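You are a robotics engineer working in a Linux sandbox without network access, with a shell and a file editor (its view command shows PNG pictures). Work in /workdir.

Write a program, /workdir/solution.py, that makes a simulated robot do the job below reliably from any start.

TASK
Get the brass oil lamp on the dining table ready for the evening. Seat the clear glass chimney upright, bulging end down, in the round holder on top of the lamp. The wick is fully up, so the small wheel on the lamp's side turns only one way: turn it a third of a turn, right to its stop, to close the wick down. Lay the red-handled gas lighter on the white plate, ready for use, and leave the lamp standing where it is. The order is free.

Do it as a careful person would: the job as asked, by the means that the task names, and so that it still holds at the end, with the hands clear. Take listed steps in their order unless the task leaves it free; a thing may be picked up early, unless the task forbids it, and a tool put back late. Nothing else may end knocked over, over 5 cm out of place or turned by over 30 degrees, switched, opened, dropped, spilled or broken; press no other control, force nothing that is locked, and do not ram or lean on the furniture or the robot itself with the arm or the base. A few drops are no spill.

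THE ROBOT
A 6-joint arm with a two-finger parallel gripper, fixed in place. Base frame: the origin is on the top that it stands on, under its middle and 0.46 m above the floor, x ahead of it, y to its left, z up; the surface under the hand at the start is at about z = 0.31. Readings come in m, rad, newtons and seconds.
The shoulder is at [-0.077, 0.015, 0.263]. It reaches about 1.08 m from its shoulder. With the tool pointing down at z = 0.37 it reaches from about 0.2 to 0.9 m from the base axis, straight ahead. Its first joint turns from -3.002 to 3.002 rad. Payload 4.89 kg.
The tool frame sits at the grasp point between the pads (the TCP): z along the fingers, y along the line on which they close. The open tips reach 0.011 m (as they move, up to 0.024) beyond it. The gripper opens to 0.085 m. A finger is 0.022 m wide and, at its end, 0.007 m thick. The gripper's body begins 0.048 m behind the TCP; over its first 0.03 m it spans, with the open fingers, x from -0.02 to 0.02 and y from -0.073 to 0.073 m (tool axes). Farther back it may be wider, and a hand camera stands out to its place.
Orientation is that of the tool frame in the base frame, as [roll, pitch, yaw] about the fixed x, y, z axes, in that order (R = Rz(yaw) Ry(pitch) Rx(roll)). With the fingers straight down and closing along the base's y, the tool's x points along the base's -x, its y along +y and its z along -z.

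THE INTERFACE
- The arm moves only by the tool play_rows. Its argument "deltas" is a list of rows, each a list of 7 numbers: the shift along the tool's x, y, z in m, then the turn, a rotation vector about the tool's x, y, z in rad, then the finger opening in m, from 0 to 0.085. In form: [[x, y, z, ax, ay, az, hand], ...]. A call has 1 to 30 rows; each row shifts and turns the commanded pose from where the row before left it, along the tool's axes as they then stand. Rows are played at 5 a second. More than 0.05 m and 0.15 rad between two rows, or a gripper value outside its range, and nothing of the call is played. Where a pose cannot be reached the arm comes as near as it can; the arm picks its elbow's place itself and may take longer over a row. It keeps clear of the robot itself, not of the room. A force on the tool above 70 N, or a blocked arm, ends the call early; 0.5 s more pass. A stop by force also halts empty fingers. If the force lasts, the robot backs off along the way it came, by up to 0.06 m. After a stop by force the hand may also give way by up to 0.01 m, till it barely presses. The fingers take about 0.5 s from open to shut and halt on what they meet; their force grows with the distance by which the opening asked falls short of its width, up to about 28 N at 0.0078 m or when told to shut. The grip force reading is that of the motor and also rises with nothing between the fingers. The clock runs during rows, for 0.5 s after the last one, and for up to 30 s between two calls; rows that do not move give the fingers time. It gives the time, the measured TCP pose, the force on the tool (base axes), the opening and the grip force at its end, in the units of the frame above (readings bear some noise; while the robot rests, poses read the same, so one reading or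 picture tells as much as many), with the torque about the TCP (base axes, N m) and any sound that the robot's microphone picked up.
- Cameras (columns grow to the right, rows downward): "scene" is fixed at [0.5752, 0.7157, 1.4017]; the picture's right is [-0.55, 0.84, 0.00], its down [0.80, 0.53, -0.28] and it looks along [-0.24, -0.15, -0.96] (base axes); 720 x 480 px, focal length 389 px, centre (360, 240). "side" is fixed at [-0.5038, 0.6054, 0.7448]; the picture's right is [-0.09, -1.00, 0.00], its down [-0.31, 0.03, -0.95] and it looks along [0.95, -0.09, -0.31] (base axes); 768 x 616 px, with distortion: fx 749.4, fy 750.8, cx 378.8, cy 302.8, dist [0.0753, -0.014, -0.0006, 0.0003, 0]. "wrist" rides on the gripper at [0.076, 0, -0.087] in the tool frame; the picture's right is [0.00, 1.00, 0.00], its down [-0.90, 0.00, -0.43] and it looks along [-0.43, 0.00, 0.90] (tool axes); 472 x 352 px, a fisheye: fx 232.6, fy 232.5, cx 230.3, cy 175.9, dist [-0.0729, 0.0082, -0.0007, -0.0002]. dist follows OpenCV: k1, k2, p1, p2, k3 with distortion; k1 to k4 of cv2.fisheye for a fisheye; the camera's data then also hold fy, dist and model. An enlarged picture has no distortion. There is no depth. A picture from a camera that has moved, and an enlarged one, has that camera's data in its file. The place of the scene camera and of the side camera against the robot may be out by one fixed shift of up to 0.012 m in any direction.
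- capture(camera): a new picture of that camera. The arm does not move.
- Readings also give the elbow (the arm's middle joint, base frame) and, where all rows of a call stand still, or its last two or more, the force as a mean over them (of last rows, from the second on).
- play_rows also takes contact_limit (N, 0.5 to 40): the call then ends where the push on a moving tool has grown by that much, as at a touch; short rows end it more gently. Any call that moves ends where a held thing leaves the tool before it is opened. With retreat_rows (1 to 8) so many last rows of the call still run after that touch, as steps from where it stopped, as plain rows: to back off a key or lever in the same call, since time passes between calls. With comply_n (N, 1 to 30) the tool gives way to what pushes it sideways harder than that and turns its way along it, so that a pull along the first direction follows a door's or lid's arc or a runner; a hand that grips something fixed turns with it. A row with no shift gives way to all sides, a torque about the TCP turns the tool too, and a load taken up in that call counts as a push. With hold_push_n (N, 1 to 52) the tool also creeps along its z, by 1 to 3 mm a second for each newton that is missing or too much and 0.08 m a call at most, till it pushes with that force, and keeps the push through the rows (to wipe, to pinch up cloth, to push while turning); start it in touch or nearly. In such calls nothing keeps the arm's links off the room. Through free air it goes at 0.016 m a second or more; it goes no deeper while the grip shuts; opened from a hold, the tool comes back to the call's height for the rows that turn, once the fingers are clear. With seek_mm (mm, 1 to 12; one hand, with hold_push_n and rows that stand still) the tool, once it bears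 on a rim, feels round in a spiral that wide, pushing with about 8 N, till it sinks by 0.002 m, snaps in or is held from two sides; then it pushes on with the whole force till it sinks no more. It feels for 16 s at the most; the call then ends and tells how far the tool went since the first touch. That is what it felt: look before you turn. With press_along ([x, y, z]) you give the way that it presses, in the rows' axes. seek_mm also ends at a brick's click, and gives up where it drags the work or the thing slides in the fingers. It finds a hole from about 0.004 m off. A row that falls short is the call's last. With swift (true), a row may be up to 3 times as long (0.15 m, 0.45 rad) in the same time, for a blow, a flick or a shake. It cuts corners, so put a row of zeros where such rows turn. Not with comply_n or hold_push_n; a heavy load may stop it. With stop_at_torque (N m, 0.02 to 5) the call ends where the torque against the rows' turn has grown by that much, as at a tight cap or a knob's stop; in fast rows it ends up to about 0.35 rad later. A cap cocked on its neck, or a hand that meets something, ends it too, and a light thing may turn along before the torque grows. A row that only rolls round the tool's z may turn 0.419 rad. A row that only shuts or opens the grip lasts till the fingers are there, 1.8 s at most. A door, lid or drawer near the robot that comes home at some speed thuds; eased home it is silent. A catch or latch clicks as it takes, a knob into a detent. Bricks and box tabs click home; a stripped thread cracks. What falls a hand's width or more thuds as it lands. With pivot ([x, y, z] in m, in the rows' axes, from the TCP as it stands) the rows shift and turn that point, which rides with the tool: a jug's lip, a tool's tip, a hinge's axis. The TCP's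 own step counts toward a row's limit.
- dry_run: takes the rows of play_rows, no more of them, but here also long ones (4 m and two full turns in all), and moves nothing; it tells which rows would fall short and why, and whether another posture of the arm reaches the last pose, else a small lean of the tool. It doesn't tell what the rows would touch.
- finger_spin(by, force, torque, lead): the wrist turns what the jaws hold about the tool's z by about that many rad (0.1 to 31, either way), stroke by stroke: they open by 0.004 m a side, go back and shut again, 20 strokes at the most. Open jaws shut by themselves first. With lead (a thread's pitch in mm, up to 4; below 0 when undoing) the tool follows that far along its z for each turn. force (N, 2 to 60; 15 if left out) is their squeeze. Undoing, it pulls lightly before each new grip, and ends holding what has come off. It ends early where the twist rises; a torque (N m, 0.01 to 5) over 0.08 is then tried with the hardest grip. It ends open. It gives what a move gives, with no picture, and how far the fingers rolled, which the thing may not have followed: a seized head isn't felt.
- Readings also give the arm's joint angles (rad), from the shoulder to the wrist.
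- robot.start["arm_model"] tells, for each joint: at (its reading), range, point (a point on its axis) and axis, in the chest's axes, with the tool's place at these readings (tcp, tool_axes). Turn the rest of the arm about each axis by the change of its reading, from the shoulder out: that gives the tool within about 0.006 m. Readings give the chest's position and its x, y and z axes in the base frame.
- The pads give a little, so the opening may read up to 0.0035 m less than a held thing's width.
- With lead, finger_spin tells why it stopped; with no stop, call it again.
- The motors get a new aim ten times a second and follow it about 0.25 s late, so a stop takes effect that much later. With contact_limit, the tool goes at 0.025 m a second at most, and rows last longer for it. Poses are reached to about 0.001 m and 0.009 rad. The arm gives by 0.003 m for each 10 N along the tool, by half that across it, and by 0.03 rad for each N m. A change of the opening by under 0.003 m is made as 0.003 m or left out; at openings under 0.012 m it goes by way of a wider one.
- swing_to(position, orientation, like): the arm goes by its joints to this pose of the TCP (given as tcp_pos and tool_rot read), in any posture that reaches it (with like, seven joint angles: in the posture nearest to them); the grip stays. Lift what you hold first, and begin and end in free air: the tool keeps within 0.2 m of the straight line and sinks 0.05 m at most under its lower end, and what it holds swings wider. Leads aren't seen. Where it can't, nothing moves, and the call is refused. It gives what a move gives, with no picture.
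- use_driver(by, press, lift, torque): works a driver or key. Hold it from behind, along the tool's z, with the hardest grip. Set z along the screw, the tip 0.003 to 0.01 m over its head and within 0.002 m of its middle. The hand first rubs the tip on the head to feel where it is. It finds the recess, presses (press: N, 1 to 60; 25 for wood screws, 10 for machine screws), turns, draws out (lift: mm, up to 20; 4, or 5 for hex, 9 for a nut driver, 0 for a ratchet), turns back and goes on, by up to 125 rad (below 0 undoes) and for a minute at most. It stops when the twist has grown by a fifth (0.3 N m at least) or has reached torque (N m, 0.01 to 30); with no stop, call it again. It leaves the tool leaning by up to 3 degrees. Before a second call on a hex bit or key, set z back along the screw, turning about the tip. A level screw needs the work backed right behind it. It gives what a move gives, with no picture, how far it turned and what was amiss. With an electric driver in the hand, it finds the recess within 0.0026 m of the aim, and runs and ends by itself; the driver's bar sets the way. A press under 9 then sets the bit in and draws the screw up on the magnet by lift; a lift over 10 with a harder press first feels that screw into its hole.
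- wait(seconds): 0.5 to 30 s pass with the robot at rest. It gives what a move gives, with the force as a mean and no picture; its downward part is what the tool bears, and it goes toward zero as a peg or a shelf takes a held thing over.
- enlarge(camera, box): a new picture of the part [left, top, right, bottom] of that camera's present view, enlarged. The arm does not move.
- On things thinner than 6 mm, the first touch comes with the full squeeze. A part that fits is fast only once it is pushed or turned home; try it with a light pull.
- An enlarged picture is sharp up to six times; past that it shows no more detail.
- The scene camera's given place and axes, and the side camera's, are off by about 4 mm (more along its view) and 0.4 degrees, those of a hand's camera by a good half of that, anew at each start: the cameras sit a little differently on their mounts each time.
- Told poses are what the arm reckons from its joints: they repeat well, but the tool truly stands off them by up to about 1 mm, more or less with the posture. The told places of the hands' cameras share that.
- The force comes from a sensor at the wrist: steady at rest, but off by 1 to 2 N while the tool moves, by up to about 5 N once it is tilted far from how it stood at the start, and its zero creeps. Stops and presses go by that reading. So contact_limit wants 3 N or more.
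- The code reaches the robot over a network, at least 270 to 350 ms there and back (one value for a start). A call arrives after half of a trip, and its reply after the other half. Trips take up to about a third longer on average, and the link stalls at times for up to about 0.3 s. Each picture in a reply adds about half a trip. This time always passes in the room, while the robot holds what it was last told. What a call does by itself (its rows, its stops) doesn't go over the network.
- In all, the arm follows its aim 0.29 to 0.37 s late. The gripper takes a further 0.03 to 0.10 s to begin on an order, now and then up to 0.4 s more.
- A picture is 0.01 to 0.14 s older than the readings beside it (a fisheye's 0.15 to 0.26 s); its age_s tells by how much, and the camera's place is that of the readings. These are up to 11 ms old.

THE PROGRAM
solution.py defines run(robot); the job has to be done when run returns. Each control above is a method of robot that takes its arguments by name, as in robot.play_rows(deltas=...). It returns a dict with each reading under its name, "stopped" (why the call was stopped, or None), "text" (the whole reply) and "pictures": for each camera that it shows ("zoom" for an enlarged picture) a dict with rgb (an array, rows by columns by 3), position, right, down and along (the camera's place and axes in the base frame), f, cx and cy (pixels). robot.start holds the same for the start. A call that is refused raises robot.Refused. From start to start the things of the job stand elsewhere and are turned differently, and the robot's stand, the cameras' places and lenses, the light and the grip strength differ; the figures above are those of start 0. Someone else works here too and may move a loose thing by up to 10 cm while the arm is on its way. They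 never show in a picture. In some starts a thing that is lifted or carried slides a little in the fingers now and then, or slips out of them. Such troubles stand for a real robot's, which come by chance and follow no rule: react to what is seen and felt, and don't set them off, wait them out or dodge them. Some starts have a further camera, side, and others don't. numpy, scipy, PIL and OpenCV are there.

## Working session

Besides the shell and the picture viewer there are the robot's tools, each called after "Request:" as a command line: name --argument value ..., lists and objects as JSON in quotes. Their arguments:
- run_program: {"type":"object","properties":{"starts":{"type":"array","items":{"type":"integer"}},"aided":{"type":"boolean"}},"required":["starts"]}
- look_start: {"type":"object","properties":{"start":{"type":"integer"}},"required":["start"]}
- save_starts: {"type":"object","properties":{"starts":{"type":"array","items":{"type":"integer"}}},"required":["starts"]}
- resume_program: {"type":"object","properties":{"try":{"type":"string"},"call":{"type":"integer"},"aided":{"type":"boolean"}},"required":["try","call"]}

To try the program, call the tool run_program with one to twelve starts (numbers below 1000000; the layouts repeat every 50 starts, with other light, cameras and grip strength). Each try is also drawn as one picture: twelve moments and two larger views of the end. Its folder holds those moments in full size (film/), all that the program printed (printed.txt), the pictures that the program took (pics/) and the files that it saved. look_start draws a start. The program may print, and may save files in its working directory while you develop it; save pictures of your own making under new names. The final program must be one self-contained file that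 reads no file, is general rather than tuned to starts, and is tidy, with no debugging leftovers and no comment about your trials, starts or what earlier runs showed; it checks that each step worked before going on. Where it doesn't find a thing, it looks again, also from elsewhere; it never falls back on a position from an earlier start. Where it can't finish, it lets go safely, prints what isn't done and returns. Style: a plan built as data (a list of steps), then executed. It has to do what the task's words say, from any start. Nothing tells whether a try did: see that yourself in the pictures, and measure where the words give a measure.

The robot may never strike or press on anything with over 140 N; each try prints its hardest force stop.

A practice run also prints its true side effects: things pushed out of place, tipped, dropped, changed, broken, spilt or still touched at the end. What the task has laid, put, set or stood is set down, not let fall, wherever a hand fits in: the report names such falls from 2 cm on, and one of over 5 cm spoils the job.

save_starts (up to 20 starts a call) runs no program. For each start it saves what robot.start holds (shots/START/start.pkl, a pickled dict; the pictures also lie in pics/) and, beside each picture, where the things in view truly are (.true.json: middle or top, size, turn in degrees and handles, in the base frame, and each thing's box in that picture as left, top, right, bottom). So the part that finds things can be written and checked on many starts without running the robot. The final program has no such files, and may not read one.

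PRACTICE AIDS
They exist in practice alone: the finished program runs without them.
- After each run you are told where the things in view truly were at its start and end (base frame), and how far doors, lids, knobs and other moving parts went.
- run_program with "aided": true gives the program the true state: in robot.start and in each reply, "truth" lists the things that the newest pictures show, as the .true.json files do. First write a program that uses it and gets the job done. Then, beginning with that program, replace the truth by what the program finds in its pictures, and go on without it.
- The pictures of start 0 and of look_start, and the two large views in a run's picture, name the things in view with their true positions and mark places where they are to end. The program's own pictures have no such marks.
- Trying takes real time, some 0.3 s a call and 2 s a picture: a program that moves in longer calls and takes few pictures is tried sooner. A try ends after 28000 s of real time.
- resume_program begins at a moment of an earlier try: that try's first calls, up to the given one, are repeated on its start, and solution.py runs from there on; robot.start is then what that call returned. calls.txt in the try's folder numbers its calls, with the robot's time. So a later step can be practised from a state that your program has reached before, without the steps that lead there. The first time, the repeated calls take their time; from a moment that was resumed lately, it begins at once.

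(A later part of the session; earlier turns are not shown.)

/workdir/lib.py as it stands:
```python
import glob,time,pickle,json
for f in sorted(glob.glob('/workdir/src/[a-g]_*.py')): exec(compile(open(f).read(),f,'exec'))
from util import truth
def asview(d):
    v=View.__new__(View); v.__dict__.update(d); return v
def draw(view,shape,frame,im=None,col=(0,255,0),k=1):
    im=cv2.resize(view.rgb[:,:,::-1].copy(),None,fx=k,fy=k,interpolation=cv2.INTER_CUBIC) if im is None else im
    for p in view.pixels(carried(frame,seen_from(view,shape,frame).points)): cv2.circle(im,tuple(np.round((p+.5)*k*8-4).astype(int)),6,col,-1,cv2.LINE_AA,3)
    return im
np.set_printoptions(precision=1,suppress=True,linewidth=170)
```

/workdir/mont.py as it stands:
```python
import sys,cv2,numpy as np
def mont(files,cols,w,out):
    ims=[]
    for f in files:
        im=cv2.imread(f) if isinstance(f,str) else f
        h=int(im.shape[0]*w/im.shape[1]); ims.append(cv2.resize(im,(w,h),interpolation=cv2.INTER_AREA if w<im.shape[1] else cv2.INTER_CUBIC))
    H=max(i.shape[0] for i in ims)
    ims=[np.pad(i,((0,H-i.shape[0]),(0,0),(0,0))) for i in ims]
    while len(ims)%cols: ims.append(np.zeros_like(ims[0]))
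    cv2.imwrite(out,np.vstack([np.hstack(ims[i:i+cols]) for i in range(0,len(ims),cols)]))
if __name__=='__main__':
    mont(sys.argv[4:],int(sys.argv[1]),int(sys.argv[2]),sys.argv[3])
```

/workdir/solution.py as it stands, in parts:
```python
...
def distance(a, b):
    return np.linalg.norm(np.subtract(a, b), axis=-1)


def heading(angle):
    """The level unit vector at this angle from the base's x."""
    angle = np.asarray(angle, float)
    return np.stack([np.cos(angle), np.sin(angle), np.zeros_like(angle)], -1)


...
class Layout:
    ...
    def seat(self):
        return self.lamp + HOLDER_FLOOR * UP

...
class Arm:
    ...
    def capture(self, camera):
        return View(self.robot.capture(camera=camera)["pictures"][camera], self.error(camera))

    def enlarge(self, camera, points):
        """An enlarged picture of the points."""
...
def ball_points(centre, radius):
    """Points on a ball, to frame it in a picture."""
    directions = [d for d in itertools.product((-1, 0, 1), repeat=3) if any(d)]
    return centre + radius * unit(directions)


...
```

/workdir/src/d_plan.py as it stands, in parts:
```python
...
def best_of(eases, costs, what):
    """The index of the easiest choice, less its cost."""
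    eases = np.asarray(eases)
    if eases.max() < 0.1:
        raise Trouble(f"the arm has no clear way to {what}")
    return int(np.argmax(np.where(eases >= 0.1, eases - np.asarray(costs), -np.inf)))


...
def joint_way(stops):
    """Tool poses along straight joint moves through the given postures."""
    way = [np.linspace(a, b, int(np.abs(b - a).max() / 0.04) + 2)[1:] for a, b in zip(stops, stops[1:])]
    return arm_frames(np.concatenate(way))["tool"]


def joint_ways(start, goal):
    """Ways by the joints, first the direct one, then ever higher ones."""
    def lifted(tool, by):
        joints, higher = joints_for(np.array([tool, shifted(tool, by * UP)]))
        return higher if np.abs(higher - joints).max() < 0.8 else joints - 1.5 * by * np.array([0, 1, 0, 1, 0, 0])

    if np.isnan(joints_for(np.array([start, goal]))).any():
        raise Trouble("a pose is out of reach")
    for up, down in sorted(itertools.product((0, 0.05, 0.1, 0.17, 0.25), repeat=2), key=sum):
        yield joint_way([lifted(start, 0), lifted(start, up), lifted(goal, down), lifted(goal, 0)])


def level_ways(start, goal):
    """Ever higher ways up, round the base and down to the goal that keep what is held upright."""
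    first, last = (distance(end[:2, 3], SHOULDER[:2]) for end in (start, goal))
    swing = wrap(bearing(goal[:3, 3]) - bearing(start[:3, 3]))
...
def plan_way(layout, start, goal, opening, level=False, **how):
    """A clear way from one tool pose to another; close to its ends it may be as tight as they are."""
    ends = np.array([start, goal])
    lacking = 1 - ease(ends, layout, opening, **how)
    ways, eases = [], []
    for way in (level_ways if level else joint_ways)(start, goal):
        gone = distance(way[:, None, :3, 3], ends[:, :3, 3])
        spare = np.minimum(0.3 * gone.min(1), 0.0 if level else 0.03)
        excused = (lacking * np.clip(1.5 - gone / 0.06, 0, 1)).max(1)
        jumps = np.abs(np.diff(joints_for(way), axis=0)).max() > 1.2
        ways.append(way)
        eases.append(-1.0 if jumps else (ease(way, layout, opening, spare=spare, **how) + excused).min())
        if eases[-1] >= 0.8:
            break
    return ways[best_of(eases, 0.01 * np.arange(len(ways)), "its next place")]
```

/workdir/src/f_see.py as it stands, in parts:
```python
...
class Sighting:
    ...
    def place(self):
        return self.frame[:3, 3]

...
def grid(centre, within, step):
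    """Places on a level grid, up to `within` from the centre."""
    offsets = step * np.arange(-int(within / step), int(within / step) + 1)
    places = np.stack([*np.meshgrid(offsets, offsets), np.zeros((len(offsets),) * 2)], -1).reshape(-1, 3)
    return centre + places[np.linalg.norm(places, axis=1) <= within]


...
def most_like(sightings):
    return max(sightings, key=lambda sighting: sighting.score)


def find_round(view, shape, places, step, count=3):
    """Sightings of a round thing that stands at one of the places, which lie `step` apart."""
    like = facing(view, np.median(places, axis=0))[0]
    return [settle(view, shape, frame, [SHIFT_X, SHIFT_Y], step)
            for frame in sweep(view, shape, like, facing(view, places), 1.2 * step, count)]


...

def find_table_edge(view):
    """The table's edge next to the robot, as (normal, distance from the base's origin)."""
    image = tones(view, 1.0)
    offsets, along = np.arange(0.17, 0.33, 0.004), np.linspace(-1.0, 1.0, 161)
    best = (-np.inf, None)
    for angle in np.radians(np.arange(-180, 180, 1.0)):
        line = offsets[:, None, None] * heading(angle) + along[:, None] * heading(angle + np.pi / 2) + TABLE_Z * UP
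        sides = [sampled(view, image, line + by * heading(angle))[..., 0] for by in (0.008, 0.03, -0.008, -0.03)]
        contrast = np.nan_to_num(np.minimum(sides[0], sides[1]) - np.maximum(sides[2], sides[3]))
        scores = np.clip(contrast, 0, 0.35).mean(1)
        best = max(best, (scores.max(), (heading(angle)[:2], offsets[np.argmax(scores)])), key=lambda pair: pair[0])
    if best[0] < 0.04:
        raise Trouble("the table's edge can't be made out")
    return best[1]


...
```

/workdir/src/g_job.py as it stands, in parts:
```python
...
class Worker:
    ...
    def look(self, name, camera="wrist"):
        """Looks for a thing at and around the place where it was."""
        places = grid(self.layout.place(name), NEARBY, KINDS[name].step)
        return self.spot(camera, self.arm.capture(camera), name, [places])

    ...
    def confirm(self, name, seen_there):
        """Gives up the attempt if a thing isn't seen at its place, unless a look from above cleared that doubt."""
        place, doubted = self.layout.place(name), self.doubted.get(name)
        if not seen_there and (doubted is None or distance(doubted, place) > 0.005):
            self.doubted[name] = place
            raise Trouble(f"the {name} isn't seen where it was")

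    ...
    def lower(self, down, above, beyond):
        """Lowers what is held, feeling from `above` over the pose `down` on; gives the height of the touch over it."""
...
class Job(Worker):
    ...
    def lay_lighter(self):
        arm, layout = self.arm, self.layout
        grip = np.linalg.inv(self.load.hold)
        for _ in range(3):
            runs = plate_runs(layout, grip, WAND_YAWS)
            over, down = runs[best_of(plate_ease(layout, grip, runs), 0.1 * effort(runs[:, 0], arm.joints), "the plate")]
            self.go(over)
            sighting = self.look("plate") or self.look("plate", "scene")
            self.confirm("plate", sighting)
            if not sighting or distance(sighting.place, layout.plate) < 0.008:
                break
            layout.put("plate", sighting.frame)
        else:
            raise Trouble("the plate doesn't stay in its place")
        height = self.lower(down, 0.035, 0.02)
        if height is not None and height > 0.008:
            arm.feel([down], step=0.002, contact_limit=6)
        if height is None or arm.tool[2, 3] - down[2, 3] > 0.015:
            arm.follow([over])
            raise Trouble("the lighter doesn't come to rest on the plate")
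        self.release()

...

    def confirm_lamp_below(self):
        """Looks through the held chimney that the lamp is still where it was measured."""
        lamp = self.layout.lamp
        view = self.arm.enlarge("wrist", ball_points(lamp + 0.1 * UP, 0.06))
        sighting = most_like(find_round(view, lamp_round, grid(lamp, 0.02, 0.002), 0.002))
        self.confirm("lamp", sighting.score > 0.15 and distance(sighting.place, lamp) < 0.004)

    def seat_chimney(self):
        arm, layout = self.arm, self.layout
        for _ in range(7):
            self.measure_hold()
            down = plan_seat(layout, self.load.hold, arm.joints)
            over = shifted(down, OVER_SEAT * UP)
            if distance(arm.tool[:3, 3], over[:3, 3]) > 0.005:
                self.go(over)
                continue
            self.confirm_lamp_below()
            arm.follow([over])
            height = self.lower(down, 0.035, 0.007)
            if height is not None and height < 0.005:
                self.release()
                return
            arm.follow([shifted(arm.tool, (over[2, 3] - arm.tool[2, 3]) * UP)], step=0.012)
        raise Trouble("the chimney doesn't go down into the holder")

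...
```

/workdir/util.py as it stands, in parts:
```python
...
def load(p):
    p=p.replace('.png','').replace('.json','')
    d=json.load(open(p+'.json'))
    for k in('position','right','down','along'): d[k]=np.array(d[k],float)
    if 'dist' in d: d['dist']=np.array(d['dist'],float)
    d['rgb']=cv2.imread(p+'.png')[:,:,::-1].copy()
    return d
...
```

```bash
cd /workdir && python3 - <<'EOF'
p='src/d_plan.py'; s=open(p).read()
s=s.replace('"""Ways by the joints, first the direct one, then ever higher ones."""','"""Ways by the joints: the direct one, then ever higher ones, then detours."""')
s=s.replace('''        yield joint_way([lifted(start, 0), lifted(start, up), lifted(goal, down), lifted(goal, 0)])
''','''        yield joint_way([lifted(start, 0), lifted(start, up), lifted(goal, down), lifted(goal, 0)])
    first, last, dice = lifted(start, 0.02), lifted(goal, 0.02), np.random.default_rng(0)
    for spread in np.linspace(0.3, 1.3, 150):
        between = first + dice.random() * (last - first) + spread * dice.normal(0, [0.25, 0.2, 0.2, 0.25, 0.25, 0.5])
        yield joint_way([lifted(start, 0), first, between, last, lifted(goal, 0)])
''')
s=s.replace("best_of(eases, 0.01 * np.arange(len(ways))","best_of(eases, 0.001 * np.arange(len(ways))")
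open(p,'w').write(s)
EOF
python3 plan_test.py; cat src/[a-g]_*.py > solution.py; python3 -c "import solution"
```

```text
1 [(0.57, 'chimney', 'the chimney', '')]
11 [(0.44, 'chimney', 'the chimney', '')]
29 [(0.56, 'lighter', 'the lighter', '')]
1.0408862495422364
```

Request:
run_program --starts '[0,19,29,35]'

```text
start 0: the program ran to its end; ended at 230 s after 107 calls; force stops 0; side effects: none; picture: runs/008_start0/film.png
truly, at the start (base frame, m): lamp chimney middle [0.728, 0.732, 0.4], turned -122.0 degrees; oil lamp gallery top [0.556, 0.567, 0.404], turned -134.0 degrees; wick wheel middle [0.513, 0.522, 0.408], turned to 120.0 degrees (shut 0.0, open 120.0); gas lighter middle [0.425, 0.82, 0.324], turned 0.0 degrees; side plate middle [0.204, 0.578, 0.322], turned -21.0 degrees
truly, at the end (base frame, m): lamp chimney middle [0.557, 0.566, 0.495], turned -121.0 degrees; oil lamp gallery top [0.556, 0.566, 0.404], turned -135.0 degrees; wick wheel middle [0.513, 0.522, 0.408], turned to 0.0 degrees (shut 0.0, open 120.0); gas lighter middle [0.228, 0.548, 0.34], turned -50.0 degrees; side plate middle [0.204, 0.578, 0.322], turned -21.0 degrees; lighter trigger middle [0.203, 0.58, 0.361], slid to -0.0 (shut 0.0, open 0.006)
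truly, parts that move: wick wheel turns from 0 (shut) to 120 (open) degrees: 120 at the start, -0 to 120 on the way, 0 at the end; lighter trigger slides from 0 (shut) to 6 (open) mm: -0 at the start, -0 to -0 on the way, -0 at the end
The lamp is ready.

start 19: the program ran to its end; ended at 201 s after 97 calls; force stops 0; side effects: none; picture: runs/008_start19/film.png
truly, at the start (base frame, m): lamp chimney middle [0.588, 0.563, 0.4], turned -50.0 degrees; oil lamp gallery top [0.45, 0.65, 0.404], turned -90.0 degrees; wick wheel middle [0.45, 0.588, 0.408], turned to 120.0 degrees (shut 0.0, open 120.0); gas lighter middle [0.459, 0.753, 0.324], turned 168.0 degrees; side plate middle [0.338, 0.46, 0.322], turned 91.0 degrees
truly, at the end (base frame, m): lamp chimney middle [0.453, 0.651, 0.495], turned -40.0 degrees; oil lamp gallery top [0.451, 0.651, 0.404], turned -91.0 degrees; wick wheel middle [0.45, 0.588, 0.408], turned to 0.0 degrees (shut 0.0, open 120.0); gas lighter middle [0.303, 0.472, 0.34], turned 160.0 degrees; side plate middle [0.338, 0.46, 0.322], turned 91.0 degrees; lighter trigger middle [0.341, 0.458, 0.361], slid to -0.0 (shut 0.0, open 0.006)
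truly, parts that move: wick wheel turns from 0 (shut) to 120 (open) degrees: 120 at the start, -0 to 120 on the way, 0 at the end; lighter trigger slides from 0 (shut) to 6 (open) mm: -0 at the start, -0 to -0 on the way, -0 at the end
The lamp is ready.

start 29: the program ran to its end; ended at 276 s after 131 calls; force stops 0; side effects: none; picture: runs/008_start29/film.png
truly, at the start (base frame, m): lamp chimney middle [0.486, 0.603, 0.4], turned -177.0 degrees; oil lamp gallery top [0.124, 0.709, 0.404], turned -60.0 degrees; wick wheel middle [0.155, 0.655, 0.408], turned to 120.0 degrees (shut 0.0, open 120.0); gas lighter middle [0.374, 0.867, 0.324], turned -102.0 degrees; side plate middle [0.039, 0.433, 0.322], turned 7.0 degrees; oil lamp middle [0.124, 0.709, 0.363], turned -60.0 degrees
truly, at the end (base frame, m): lamp chimney middle [0.126, 0.711, 0.495], turned -148.0 degrees; oil lamp gallery top [0.124, 0.71, 0.404], turned -61.0 degrees; wick wheel middle [0.155, 0.656, 0.408], turned to 0.0 degrees (shut 0.0, open 120.0); gas lighter middle [0.052, 0.467, 0.341], turned 70.0 degrees; side plate middle [0.039, 0.433, 0.322], turned 7.0 degrees; lighter trigger middle [0.037, 0.43, 0.361], slid to -0.0 (shut 0.0, open 0.006); oil lamp middle [0.124, 0.71, 0.363], turned -61.0 degrees
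truly, parts that move: wick wheel turns from 0 (shut) to 120 (open) degrees: 120 at the start, -0 to 120 on the way, 0 at the end; lighter trigger slides from 0 (shut) to 6 (open) mm: -0 at the start, -0 to -0 on the way, -0 at the end
Trouble in 'lay the lighter on the plate': the plate isn't seen where it was
The lamp is ready.

start 35: the program ran to its end; ended at 235 s after 103 calls; force stops 0; side effects: none; picture: runs/008_start35/film.png
truly, at the start (base frame, m): lamp chimney middle [0.488, 0.746, 0.4], turned 120.0 degrees; oil lamp gallery top [0.528, 0.584, 0.404], turned -50.0 degrees; wick wheel middle [0.568, 0.536, 0.408], turned to 120.0 degrees (shut 0.0, open 120.0); gas lighter middle [0.425, 0.82, 0.324], turned 0.0 degrees; side plate middle [0.312, 0.423, 0.322], turned 7.0 degrees
truly, at the end (base frame, m): lamp chimney middle [0.532, 0.586, 0.495], turned 111.0 degrees; oil lamp gallery top [0.532, 0.586, 0.404], turned -53.0 degrees; wick wheel middle [0.569, 0.536, 0.408], turned to 0.0 degrees (shut 0.0, open 120.0); gas lighter middle [0.349, 0.409, 0.34], turned -20.0 degrees; side plate middle [0.312, 0.423, 0.322], turned 7.0 degrees; lighter trigger middle [0.311, 0.423, 0.361], slid to -0.0 (shut 0.0, open 0.006)
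truly, parts that move: wick wheel turns from 0 (shut) to 120 (open) degrees: 120 at the start, -0 to 120 on the way, 0 at the end; lighter trigger slides from 0 (shut) to 6 (open) mm: -0 at the start, -0 to -0 on the way, -0 at the end
The lamp is ready.
```

View /workdir/runs/008_start29/film.png

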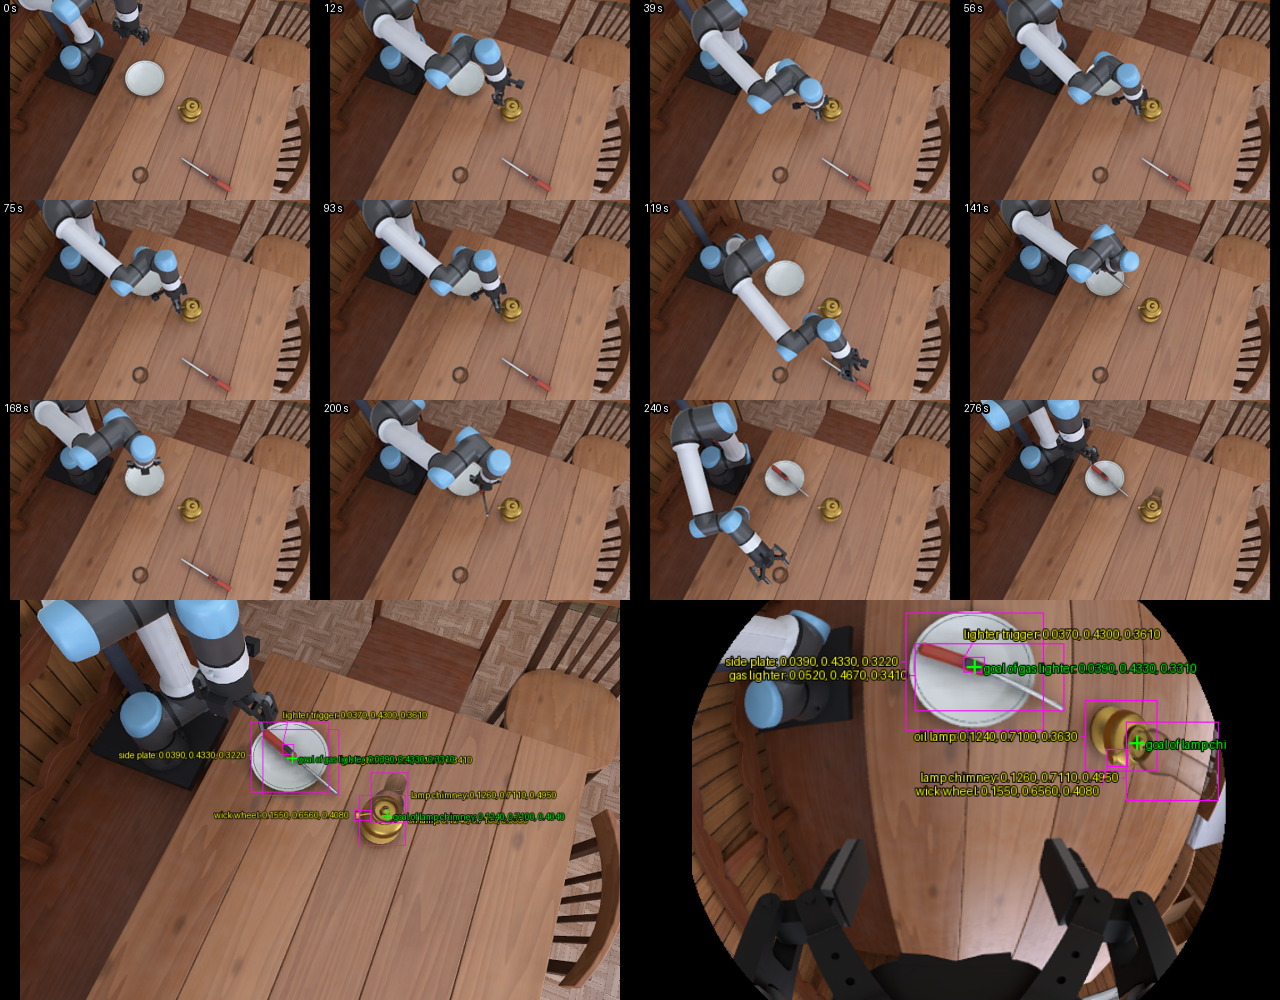

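```bash
cd /workdir && cat > pics.py <<'EOF'
import sys,glob,cv2,os
from mont import mont
d=sys.argv[1]; a,b=(int(sys.argv[2]),int(sys.argv[3])) if len(sys.argv)>2 else (0,999)
ims=[]
for f in sorted(glob.glob(d+'/pics/*.png')):
    n=os.path.basename(f)
    if not a<=int(n[:3])<=b or 'side' in n: continue
    im=cv2.imread(f); im=cv2.resize(im,(300,int(300*im.shape[0]/im.shape[1])),interpolation=cv2.INTER_AREA)
    cv2.putText(im,n[:-4],(3,14),0,0.5,(0,255,255),1); ims.append(im)
print(len(ims)); mont(ims,6,300,'m.png')
EOF
ls runs/008_start29/pics/*.png | xargs -n1 basename | tr '\n' ' '; python3 pics.py runs/008_start29 20 50
```

```text
000_scene.png 000_side.png 000_wrist.png 001_scene.png 002_zoom.png 003_zoom.png 006_wrist.png 007_zoom.png 012_wrist.png 013_zoom.png 016_wrist.png 017_zoom.png 071_wrist.png 075_wrist.png 080_wrist.png 089_wrist.png 090_scene.png 104_wrist.png 108_wrist.png 111_wrist.png 121_wrist.png 122_scene.png 130_wrist.png 131_wrist.png 135_wrist.png 136_zoom.png 139_wrist.png 140_zoom.png 145_zoom.png 148_zoom.png 149_zoom.png 156_zoom.png 157_zoom.png 160_wrist.png 161_wrist.png 0Traceback (most recent call last):
  File "/workdir/pics.py", line 10, in <module>
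    print(len(ims)); mont(ims,6,300,'m.png')
                     ~~~~^^^^^^^^^^^^^^^^^^^
  File "/workdir/mont.py", line 7, in mont
    H=max(i.shape[0] for i in ims)
ValueError: max() iterable argument is empty
```

View /workdir/m.png

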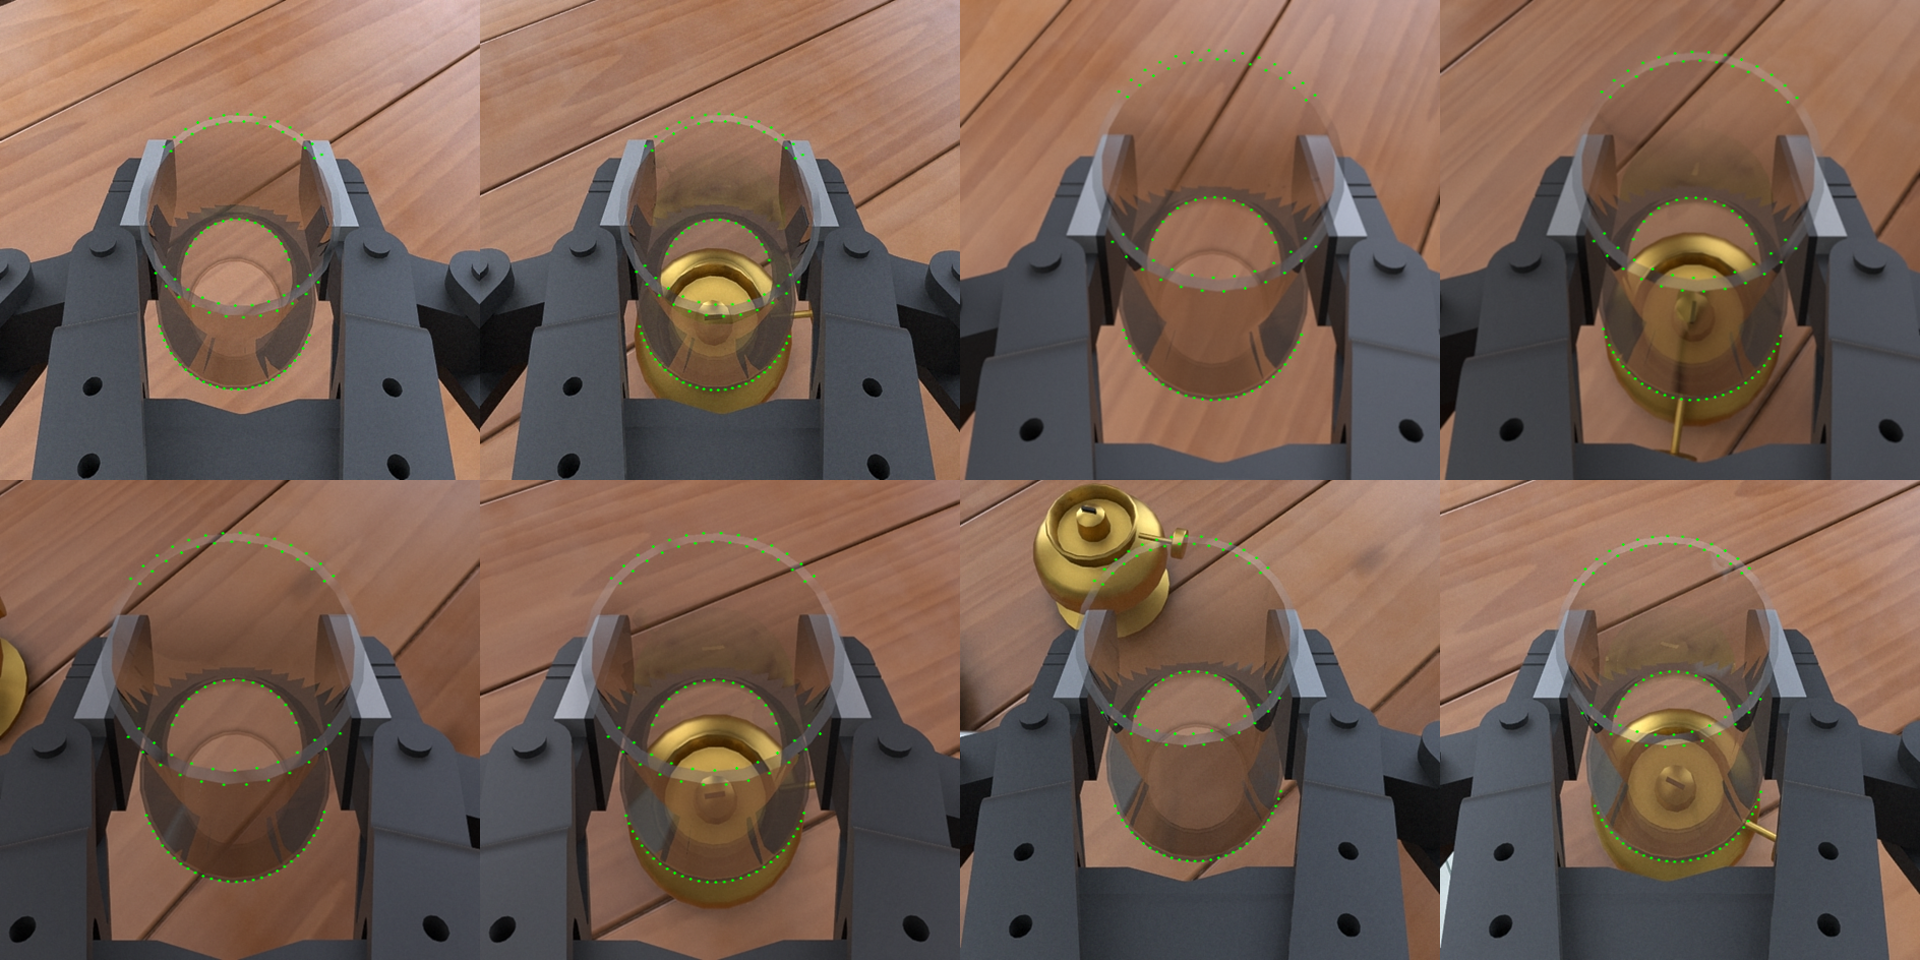

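```bash
cd /workdir && python3 pics.py runs/008_start29 71 131
```

```text
12
```

View /workdir/m.png

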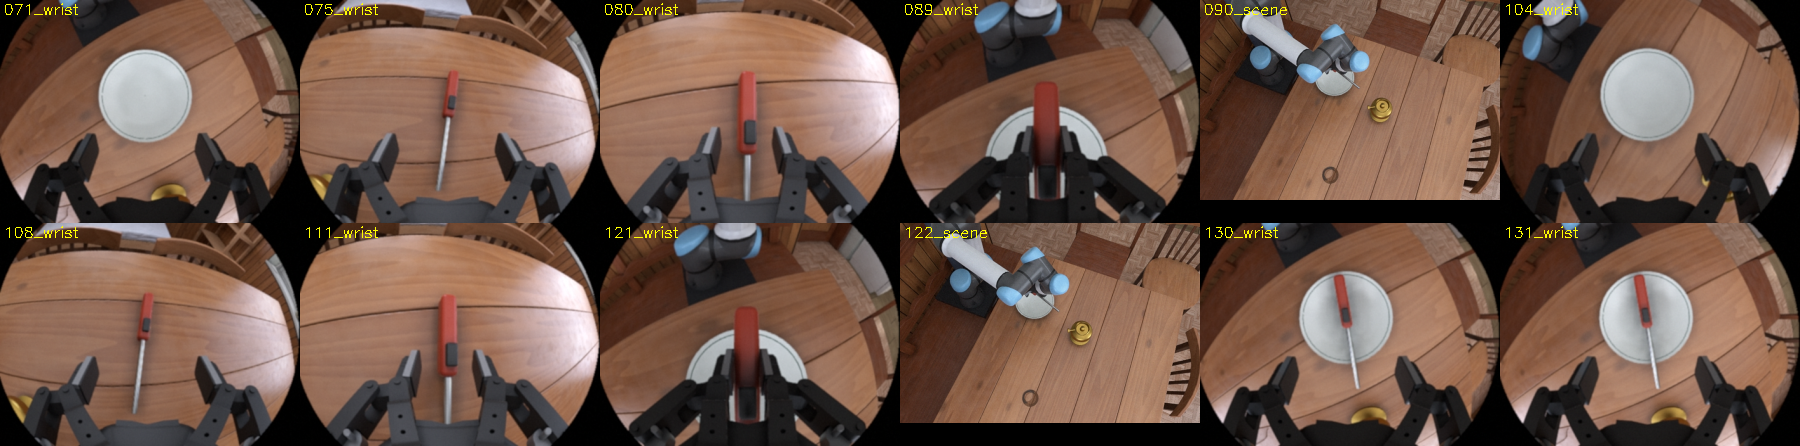

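```bash
cd /workdir && python3 - <<'EOF'
p='src/f_see.py'; s=open(p).read()
s=s.replace('''def find_table_edge(view):''','''def still_at(view, shape, place, least):
    """Whether a round thing, of which only a part may show, stands at the place."""
    sighting = most_like(find_round(view, shape, grid(place, 0.02, 0.002), 0.002, 1))
    return sighting.score > least and distance(sighting.place, place) < 0.02 * distance(view.position, place) + 0.001


def find_table_edge(view):''')
open(p,'w').write(s)
p='src/g_job.py'; s=open(p).read()
s=s.replace('''            sighting = self.look("plate") or self.look("plate", "scene")
            self.confirm("plate", sighting)
            if not sighting or distance(sighting.place, layout.plate) < 0.008:
                break
''','''            if still_at(arm.capture("wrist"), plate_outline, layout.plate, 0.09):
                break
            sighting = self.look("plate") or self.look("plate", "scene")
            self.confirm("plate", sighting)
            if not sighting or distance(sighting.place, layout.plate) < 0.01:
                break
''')
i=s.index('    def confirm_lamp_below'); j=s.index('    def seat_chimney')
s=s[:i]+s[j:]
s=s.replace('''            self.confirm_lamp_below()
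''','''            through_glass = arm.enlarge("wrist", ball_points(layout.seat(), 0.06))
            self.confirm("lamp", still_at(through_glass, lamp_round, layout.lamp, 0.15))
''')
open(p,'w').write(s)
EOF
cat > dbg.py <<'EOF'


# ---- development logger
def _install():
    import pickle, functools
    global run
    G=globals(); lines=[]; T={}; st={'t':0}; replies=[]
    f1=lambda a:np.array2string(np.asarray(a,float),precision=1,suppress_small=True)
    def log(*a): lines.append('%6.1f #%d '%(st['t'],len(replies))+' '.join(str(x) for x in a))
    def true(name):
        try:
            if name=='lamp': return np.array(T['oil lamp gallery']['top'][:2])
            if name=='lighter': l=T['gas lighter']; return (np.array(l['centre'])-0.07*heading(np.radians(l['yaw'])))[:2]
            return np.array(T[{'plate':'side plate','chimney':'lamp chimney'}[name]]['centre'][:2])
        except KeyError: return None
    class Rec:
        def __init__(s,r): s.r=r; s.start=r.start; s.Refused=r.Refused; s.seen(r.start,'start')
        def seen(s,rep,name):
            st['t']=rep.get('clock',st['t'])
            for x in rep.get('truth',[]):
                o=T.get(x['name'])
                if o and 'centre' in x and x['name'] in('lamp chimney','gas lighter','side plate','oil lamp') and (distance(o['centre'],x['centre'])>0.008 or abs(o.get('tilt',0)-x.get('tilt',0))>2) and 'tcp_pos' in rep:
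                    if rep['grip_width']>0.044 or rep['grip_width']<0.01 or distance(x['centre'],rep['tcp_pos'])>0.12 or abs(o.get('tilt',0)-x.get('tilt',0))>2:
                        log('TRUTH',x['name'],o['centre'],o.get('yaw'),o.get('tilt'),'->',x['centre'],x.get('yaw'),x.get('tilt'),'tcp',rep['tcp_pos'],'w',rep['grip_width'])
                T[x['name']]=x
            if rep.get('stopped'): log('stopped',rep['stopped'][:90],rep['tcp_pos'],f1(rep['ft_force']))
            if rep.get('sound') or 'sound' in rep.get('text','')[:2000].lower(): log('SOUND',[l for l in rep['text'].split('\n') if 'sound' in l.lower()])
        def __getattr__(s,n):
            def call(**k):
                rep=getattr(s.r,n)(**k)
                replies.append((n,k,{a:({c:{e:g for e,g in d.items() if e!='rgb'} for c,d in b.items()} if a=='pictures' else b) for a,b in rep.items()}))
                s.seen(rep,n); return rep
            return call
    def after(owner,name,fn):
        old=getattr(owner,name) if owner else G[name]
        @functools.wraps(old)
        def new(*a,**k):
            r=old(*a,**k); fn(r,*a,**k); return r
        setattr(owner,name,new) if owner else G.__setitem__(name,new)
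    def spot(r,self,camera,view,name,p):
        t=true(name); log('spot',camera,name,*(('%.2f'%r.score,f1(1000*r.place),'err',f1(1000*(r.place[:2]-t)) if t is not None else '') if r else ('NONE',)))
    after(Worker,'spot',spot)
    last={}
    after(None,'most_like',lambda r,*a:last.__setitem__('s',r)); after(None,'settle',lambda r,*a:last.__setitem__('settle',r))
    after(None,'still_at',lambda r,v,shape,place,least:log('still',shape.__name__,r,'%.2f'%last['s'].score,f1(1000*(last['s'].place-place))))
    after(None,'find_held_chimney',lambda r,v,f:log('held %.2f'%r.score,'foot',f1(1000*(np.linalg.inv(f)@r.frame)[:3,3]),'tilt',f1(np.degrees(r.frame[:2,2]))))
    after(Job,'wheel_torque',lambda r,self:log('torque %.3f'%r,'wound %.0f'%np.degrees(self.wound),'true',T.get('wick wheel',{}).get('now')))
    after(Worker,'lower',lambda r,self,*a:log('touch',self.load.name,r and '%.1f'%(1000*r),f1(self.arm.force)))
    after(Worker,'grip',lambda r,self,w,what:log('grip',what,self.arm.width))
    after(None,'plan_wheel',lambda r,*a:log('plan_wheel',f1(np.degrees(r))))
    after(None,'plan_lighter',lambda r,*a:log('plan_lighter',f1(np.degrees(r))))
    old_attempt=attempt
    def new_attempt(job,aim,actions):
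        log('==',aim,len(actions)); r=old_attempt(job,aim,actions)
        if 'measure' in aim: log('cal',f1(1000*job.arm.wrist_error),f1(1000*job.arm.scene_error))
        if 'chimney' in aim and r: s=last['settle']; log('seated %.2f'%s.score,f1(1000*(s.place-job.layout.seat())),f1(np.degrees(s.frame[:2,2])))
        return r
    G['attempt']=new_attempt
    real_print=print
    def p(*a): log('PRINT',*a); real_print(*a)
    G['print']=p
    inner=run
    def run(robot):
        try: inner(Rec(robot))
        finally:
            open('log.txt','w').write('\n'.join(lines)+'\n'); pickle.dump(replies,open('replies.pkl','wb'))
_install()
EOF
cat src/[a-g]_*.py dbg.py > solution.py; python3 -c "import solution"
```

```text
(no output)
```

Request:
run_program --starts '[1,2,3,4,5,6,7,9,10,12,13,14]' --aided true

```text
start 1: the program ran to its end; ended at 208 s after 98 calls; force stops 0; side effects: none; picture: runs/009_start1/film.png
truly, at the start (base frame, m): lamp chimney middle [0.756, 0.724, 0.4], turned 150.0 degrees; oil lamp gallery top [0.383, 0.555, 0.404], turned -164.0 degrees; wick wheel middle [0.323, 0.538, 0.408], turned to 120.0 degrees (shut 0.0, open 120.0); gas lighter middle [0.325, 0.82, 0.324], turned 0.0 degrees; side plate middle [0.089, 0.542, 0.322], turned -171.0 degrees
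truly, at the end (base frame, m): lamp chimney middle [0.383, 0.557, 0.495], turned 159.0 degrees; oil lamp gallery top [0.383, 0.555, 0.404], turned -164.0 degrees; wick wheel middle [0.323, 0.538, 0.408], turned to 0.0 degrees (shut 0.0, open 120.0); gas lighter middle [0.125, 0.524, 0.34], turned -30.0 degrees; side plate middle [0.089, 0.542, 0.322], turned -171.0 degrees; lighter trigger middle [0.091, 0.545, 0.36], slid to -0.0 (shut 0.0, open 0.006); oil lamp middle [0.383, 0.555, 0.363], turned -164.0 degrees
truly, parts that move: wick wheel turns from 0 (shut) to 120 (open) degrees: 120 at the start, -0 to 120 on the way, 0 at the end; lighter trigger slides from 0 (shut) to 6 (open) mm: -0 at the start, -0 to -0 on the way, -0 at the end
The lamp is ready.

start 2: the program ran to its end; ended at 202 s after 100 calls; force stops 0; side effects: none; picture: runs/009_start2/film.png
truly, at the start (base frame, m): lamp chimney middle [0.759, 0.602, 0.4], turned -152.0 degrees; oil lamp gallery top [0.333, 0.613, 0.404], turned -140.0 degrees; wick wheel middle [0.285, 0.573, 0.408], turned to 120.0 degrees (shut 0.0, open 120.0); gas lighter middle [0.464, 0.69, 0.324], turned -101.0 degrees; side plate middle [0.01, 0.612, 0.322], turned 3.0 degrees
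truly, at the end (base frame, m): lamp chimney middle [0.333, 0.613, 0.495], turned -132.0 degrees; oil lamp gallery top [0.334, 0.613, 0.404], turned -140.0 degrees; wick wheel middle [0.286, 0.573, 0.408], turned to 0.0 degrees (shut 0.0, open 120.0); gas lighter middle [0.022, 0.575, 0.34], turned -70.0 degrees; side plate middle [0.01, 0.612, 0.322], turned 3.0 degrees; lighter trigger middle [0.009, 0.613, 0.361], slid to -0.0 (shut 0.0, open 0.006)
truly, parts that move: wick wheel turns from 0 (shut) to 120 (open) degrees: 120 at the start, -0 to 120 on the way, 0 at the end; lighter trigger slides from 0 (shut) to 6 (open) mm: -0 at the start, -0 to -0 on the way, -0 at the end
The lamp is ready.

start 3: the program ran to its end; ended at 221 s after 103 calls; force stops 0; side effects: none; picture: runs/009_start3/film.png
truly, at the start (base frame, m): lamp chimney middle [0.595, 0.498, 0.4], turned -123.0 degrees; oil lamp gallery top [0.409, 0.421, 0.404], turned -123.0 degrees; wick wheel middle [0.376, 0.368, 0.408], turned to 120.0 degrees (shut 0.0, open 120.0); gas lighter middle [0.375, 0.82, 0.324], turned 0.0 degrees; side plate middle [0.12, 0.522, 0.322], turned 77.0 degrees
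truly, at the end (base frame, m): lamp chimney middle [0.409, 0.422, 0.495], turned -86.0 degrees; oil lamp gallery top [0.409, 0.422, 0.404], turned -123.0 degrees; wick wheel middle [0.375, 0.369, 0.408], turned to 0.0 degrees (shut 0.0, open 120.0); gas lighter middle [0.135, 0.478, 0.339], turned -67.0 degrees; side plate middle [0.12, 0.522, 0.322], turned 77.0 degrees; lighter trigger middle [0.118, 0.515, 0.358], slid to -0.0 (shut 0.0, open 0.006)
truly, parts that move: wick wheel turns from 0 (shut) to 120 (open) degrees: 120 at the start, -0 to 120 on the way, 0 at the end; lighter trigger slides from 0 (shut) to 6 (open) mm: -0 at the start, -0 to -0 on the way, -0 at the end
The lamp is ready.

start 4: the program ran to its end; ended at 238 s after 103 calls; force stops 0; side effects: none; picture: runs/009_start4/film.png
truly, at the start (base frame, m): lamp chimney middle [0.506, 0.508, 0.4], turned -93.0 degrees; oil lamp gallery top [0.463, 0.664, 0.404], turned -33.0 degrees; wick wheel middle [0.516, 0.63, 0.408], turned to 120.0 degrees (shut 0.0, open 120.0); gas lighter middle [0.375, 0.82, 0.324], turned 0.0 degrees; side plate middle [0.026, 0.58, 0.322], turned 85.0 degrees
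truly, at the end (base frame, m): lamp chimney middle [0.464, 0.663, 0.495], turned -92.0 degrees; oil lamp gallery top [0.464, 0.662, 0.404], turned -34.0 degrees; wick wheel middle [0.515, 0.628, 0.408], turned to 0.0 degrees (shut 0.0, open 120.0); gas lighter middle [0.039, 0.544, 0.34], turned -70.0 degrees; side plate middle [0.026, 0.58, 0.322], turned 85.0 degrees; lighter trigger middle [0.024, 0.581, 0.361], slid to -0.0 (shut 0.0, open 0.006)
truly, parts that move: wick wheel turns from 0 (shut) to 120 (open) degrees: 120 at the start, -0 to 120 on the way, 0 at the end; lighter trigger slides from 0 (shut) to 6 (open) mm: -0 at the start, -0 to -0 on the way, -0 at the end
The lamp is ready.

start 5: the program ran to its end; ended at 264 s after 115 calls; force stops 0; side effects: none; picture: runs/009_start5/film.png
truly, at the start (base frame, m): lamp chimney middle [0.812, 0.494, 0.4], turned -148.0 degrees; oil lamp gallery top [0.53, 0.499, 0.404], turned -146.0 degrees; wick wheel middle [0.479, 0.464, 0.408], turned to 120.0 degrees (shut 0.0, open 120.0); gas lighter middle [0.425, 0.82, 0.324], turned 0.0 degrees; side plate middle [0.227, 0.537, 0.322], turned -128.0 degrees; oil lamp middle [0.53, 0.499, 0.363], turned -146.0 degrees
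truly, at the end (base frame, m): lamp chimney middle [0.531, 0.5, 0.495], turned -139.0 degrees; oil lamp gallery top [0.53, 0.499, 0.404], turned -146.0 degrees; wick wheel middle [0.479, 0.464, 0.408], turned to 0.0 degrees (shut 0.0, open 120.0); gas lighter middle [0.245, 0.493, 0.339], turned -71.0 degrees; side plate middle [0.227, 0.537, 0.322], turned -128.0 degrees; lighter trigger middle [0.233, 0.532, 0.359], slid to -0.0 (shut 0.0, open 0.006)
truly, parts that move: wick wheel turns from 0 (shut) to 120 (open) degrees: 120 at the start, -0 to 120 on the way, 0 at the end; lighter trigger slides from 0 (shut) to 6 (open) mm: -0 at the start, -0 to -0 on the way, -0 at the end
Trouble in 'lay the lighter on the plate': the arm was stopped: stopped in row 5: the held thing left the tool; the commanded pose is now the measured one
The lamp is ready.

start 6: the program ran to its end; ended at 239 s after 114 calls; force stops 0; side effects: none; picture: runs/009_start6/film.png
truly, at the start (base frame, m): lamp chimney middle [0.657, 0.6, 0.4], turned -58.0 degrees; oil lamp gallery top [0.519, 0.611, 0.404], turned -165.0 degrees; wick wheel middle [0.459, 0.595, 0.408], turned to 120.0 degrees (shut 0.0, open 120.0); gas lighter middle [0.205, 0.729, 0.324], turned 141.0 degrees; side plate middle [0.082, 0.463, 0.322], turned -147.0 degrees
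truly, at the end (base frame, m): lamp chimney middle [0.519, 0.612, 0.495], turned -51.0 degrees; oil lamp gallery top [0.519, 0.611, 0.404], turned -165.0 degrees; wick wheel middle [0.459, 0.594, 0.408], turned to 0.0 degrees (shut 0.0, open 120.0); gas lighter middle [0.05, 0.48, 0.34], turned 150.0 degrees; side plate middle [0.082, 0.463, 0.322], turned -147.0 degrees; lighter trigger middle [0.085, 0.461, 0.361], slid to -0.0 (shut 0.0, open 0.006)
truly, parts that move: wick wheel turns from 0 (shut) to 120 (open) degrees: 120 at the start, -0 to 120 on the way, 0 at the end; lighter trigger slides from 0 (shut) to 6 (open) mm: -0 at the start, -0 to -0 on the way, -0 at the end
Trouble in 'seat the chimney in the holder': the arm was stopped: stopped in row 8: the held thing left the tool; the commanded pose is now the measured one
The lamp is ready.

start 7: the program ran to its end; ended at 219 s after 103 calls; force stops 0; side effects: none; picture: runs/009_start7/film.png
truly, at the start (base frame, m): lamp chimney middle [0.593, 0.685, 0.4], turned 178.0 degrees; oil lamp gallery top [0.479, 0.524, 0.404], turned -159.0 degrees; wick wheel middle [0.421, 0.501, 0.408], turned to 120.0 degrees (shut 0.0, open 120.0); gas lighter middle [0.425, 0.82, 0.324], turned 0.0 degrees; side plate middle [0.216, 0.5, 0.322], turned -99.0 degrees; oil lamp middle [0.479, 0.524, 0.363], turned -159.0 degrees
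truly, at the end (base frame, m): lamp chimney middle [0.479, 0.524, 0.495], turned 170.0 degrees; oil lamp gallery top [0.479, 0.524, 0.404], turned -160.0 degrees; wick wheel middle [0.42, 0.502, 0.408], turned to 0.0 degrees (shut 0.0, open 120.0); gas lighter middle [0.23, 0.462, 0.34], turned -69.0 degrees; side plate middle [0.216, 0.5, 0.322], turned -99.0 degrees; lighter trigger middle [0.215, 0.5, 0.36], slid to -0.0 (shut 0.0, open 0.006); oil lamp middle [0.479, 0.524, 0.363], turned -160.0 degrees
truly, parts that move: wick wheel turns from 0 (shut) to 120 (open) degrees: 120 at the start, -0 to 120 on the way, 0 at the end; lighter trigger slides from 0 (shut) to 6 (open) mm: -0 at the start, -0 to -0 on the way, -0 at the end
The lamp is ready.

start 9: the program ran to its end; ended at 229 s after 103 calls; force stops 0; side effects: none; picture: runs/009_start9/film.png
truly, at the start (base frame, m): lamp chimney middle [0.537, 0.592, 0.4], turned -95.0 degrees; oil lamp gallery top [0.406, 0.726, 0.404], turned -103.0 degrees; wick wheel middle [0.392, 0.665, 0.408], turned to 120.0 degrees (shut 0.0, open 120.0); gas lighter middle [0.425, 0.82, 0.324], turned 0.0 degrees; side plate middle [0.373, 0.465, 0.322], turned 96.0 degrees
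truly, at the end (base frame, m): lamp chimney middle [0.406, 0.727, 0.495], turned -83.0 degrees; oil lamp gallery top [0.406, 0.726, 0.404], turned -103.0 degrees; wick wheel middle [0.392, 0.665, 0.408], turned to 0.0 degrees (shut 0.0, open 120.0); gas lighter middle [0.397, 0.435, 0.34], turned -50.0 degrees; side plate middle [0.373, 0.465, 0.322], turned 95.0 degrees; lighter trigger middle [0.369, 0.464, 0.36], slid to -0.0 (shut 0.0, open 0.006)
truly, parts that move: wick wheel turns from 0 (shut) to 120 (open) degrees: 120 at the start, -0 to 120 on the way, 0 at the end; lighter trigger slides from 0 (shut) to 6 (open) mm: -0 at the start, -0 to -0 on the way, -0 at the end
The lamp is ready.

start 10: the program ran to its end; ended at 223 s after 104 calls; force stops 0; side effects: none; picture: runs/009_start10/film.png
truly, at the start (base frame, m): lamp chimney middle [0.548, 0.542, 0.4], turned 20.0 degrees; oil lamp gallery top [0.488, 0.66, 0.404], turned -104.0 degrees; wick wheel middle [0.473, 0.6, 0.408], turned to 120.0 degrees (shut 0.0, open 120.0); gas lighter middle [0.299, 0.647, 0.324], turned 128.0 degrees; side plate middle [0.056, 0.57, 0.322], turned -157.0 degrees
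truly, at the end (base frame, m): lamp chimney middle [0.487, 0.658, 0.495], turned 44.0 degrees; oil lamp gallery top [0.487, 0.659, 0.404], turned -105.0 degrees; wick wheel middle [0.471, 0.599, 0.408], turned to 0.0 degrees (shut 0.0, open 120.0); gas lighter middle [0.024, 0.59, 0.34], turned 150.0 degrees; side plate middle [0.056, 0.57, 0.322], turned -157.0 degrees; lighter trigger middle [0.06, 0.572, 0.36], slid to -0.0 (shut 0.0, open 0.006)
truly, parts that move: wick wheel turns from 0 (shut) to 120 (open) degrees: 120 at the start, -0 to 120 on the way, 0 at the end; lighter trigger slides from 0 (shut) to 6 (open) mm: -0 at the start, -0 to -0 on the way, -0 at the end
The lamp is ready.

start 12: the program ran to its end; ended at 215 s after 104 calls; force stops 0; side effects: none; picture: runs/009_start12/film.png
truly, at the start (base frame, m): lamp chimney middle [0.756, 0.618, 0.4], turned -94.0 degrees; oil lamp gallery top [0.431, 0.522, 0.404], turned -64.0 degrees; wick wheel middle [0.458, 0.466, 0.408], turned to 120.0 degrees (shut 0.0, open 120.0); gas lighter middle [0.425, 0.82, 0.324], turned 0.0 degrees; side plate middle [0.186, 0.585, 0.322], turned 85.0 degrees; oil lamp middle [0.431, 0.522, 0.363], turned -64.0 degrees
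truly, at the end (base frame, m): lamp chimney middle [0.432, 0.522, 0.495], turned -87.0 degrees; oil lamp gallery top [0.432, 0.521, 0.404], turned -64.0 degrees; wick wheel middle [0.459, 0.465, 0.408], turned to 0.0 degrees (shut 0.0, open 120.0); gas lighter middle [0.199, 0.55, 0.34], turned -70.0 degrees; side plate middle [0.186, 0.585, 0.322], turned 85.0 degrees; lighter trigger middle [0.185, 0.587, 0.361], slid to -0.0 (shut 0.0, open 0.006); oil lamp middle [0.432, 0.521, 0.363], turned -64.0 degrees
truly, parts that move: wick wheel turns from 0 (shut) to 120 (open) degrees: 120 at the start, -0 to 120 on the way, 0 at the end; lighter trigger slides from 0 (shut) to 6 (open) mm: -0 at the start, -0 to -0 on the way, -0 at the end
The lamp is ready.

start 13: the program ran to its end; ended at 239 s after 116 calls; force stops 0; side effects: none; picture: runs/009_start13/film.png
truly, at the start (base frame, m): lamp chimney middle [0.752, 0.635, 0.4], turned 53.0 degrees; oil lamp gallery top [0.28, 0.593, 0.404], turned -43.0 degrees; wick wheel middle [0.326, 0.551, 0.408], turned to 120.0 degrees (shut 0.0, open 120.0); gas lighter middle [0.292, 0.762, 0.324], turned -167.0 degrees; side plate middle [-0.001, 0.62, 0.322], turned 159.0 degrees; oil lamp middle [0.28, 0.593, 0.363], turned -43.0 degrees
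truly, at the end (base frame, m): lamp chimney middle [0.28, 0.593, 0.495], turned 82.0 degrees; oil lamp gallery top [0.279, 0.594, 0.404], turned -43.0 degrees; wick wheel middle [0.325, 0.551, 0.408], turned to 0.0 degrees (shut 0.0, open 120.0); gas lighter middle [-0.034, 0.602, 0.34], turned -150.0 degrees; side plate middle [-0.001, 0.62, 0.322], turned 159.0 degrees; lighter trigger middle [0.002, 0.62, 0.36], slid to -0.0 (shut 0.0, open 0.006); oil lamp middle [0.279, 0.594, 0.363], turned -43.0 degrees
truly, parts that move: wick wheel turns from 0 (shut) to 120 (open) degrees: 120 at the start, -0 to 120 on the way, 0 at the end; lighter trigger slides from 0 (shut) to 6 (open) mm: -0 at the start, -0 to -0 on the way, -0 at the end
Trouble in 'seat the chimney in the holder': the arm was stopped: stopped in row 6: the held thing left the tool; the commanded pose is now the measured one
The lamp is ready.

start 14: the program ran to its end; ended at 215 s after 101 calls; force stops 0; side effects: none; picture: runs/009_start14/film.png
truly, at the start (base frame, m): lamp chimney middle [0.73, 0.635, 0.4], turned -60.0 degrees; oil lamp gallery top [0.466, 0.71, 0.404], turned -147.0 degrees; wick wheel middle [0.414, 0.676, 0.408], turned to 120.0 degrees (shut 0.0, open 120.0); gas lighter middle [0.179, 0.788, 0.324], turned 179.0 degrees; side plate middle [0.088, 0.547, 0.322], turned 109.0 degrees
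truly, at the end (base frame, m): lamp chimney middle [0.465, 0.708, 0.495], turned -43.0 degrees; oil lamp gallery top [0.465, 0.71, 0.404], turned -146.0 degrees; wick wheel middle [0.413, 0.675, 0.408], turned to 0.0 degrees (shut 0.0, open 120.0); gas lighter middle [0.044, 0.545, 0.339], turned -179.0 degrees; side plate middle [0.088, 0.547, 0.322], turned 109.0 degrees; lighter trigger middle [0.085, 0.546, 0.36], slid to -0.0 (shut 0.0, open 0.006)
truly, parts that move: wick wheel turns from 0 (shut) to 120 (open) degrees: 120 at the start, -0 to 120 on the way, 0 at the end; lighter trigger slides from 0 (shut) to 6 (open) mm: -0 at the start, -0 to -0 on the way, -0 at the end
The lamp is ready.
```

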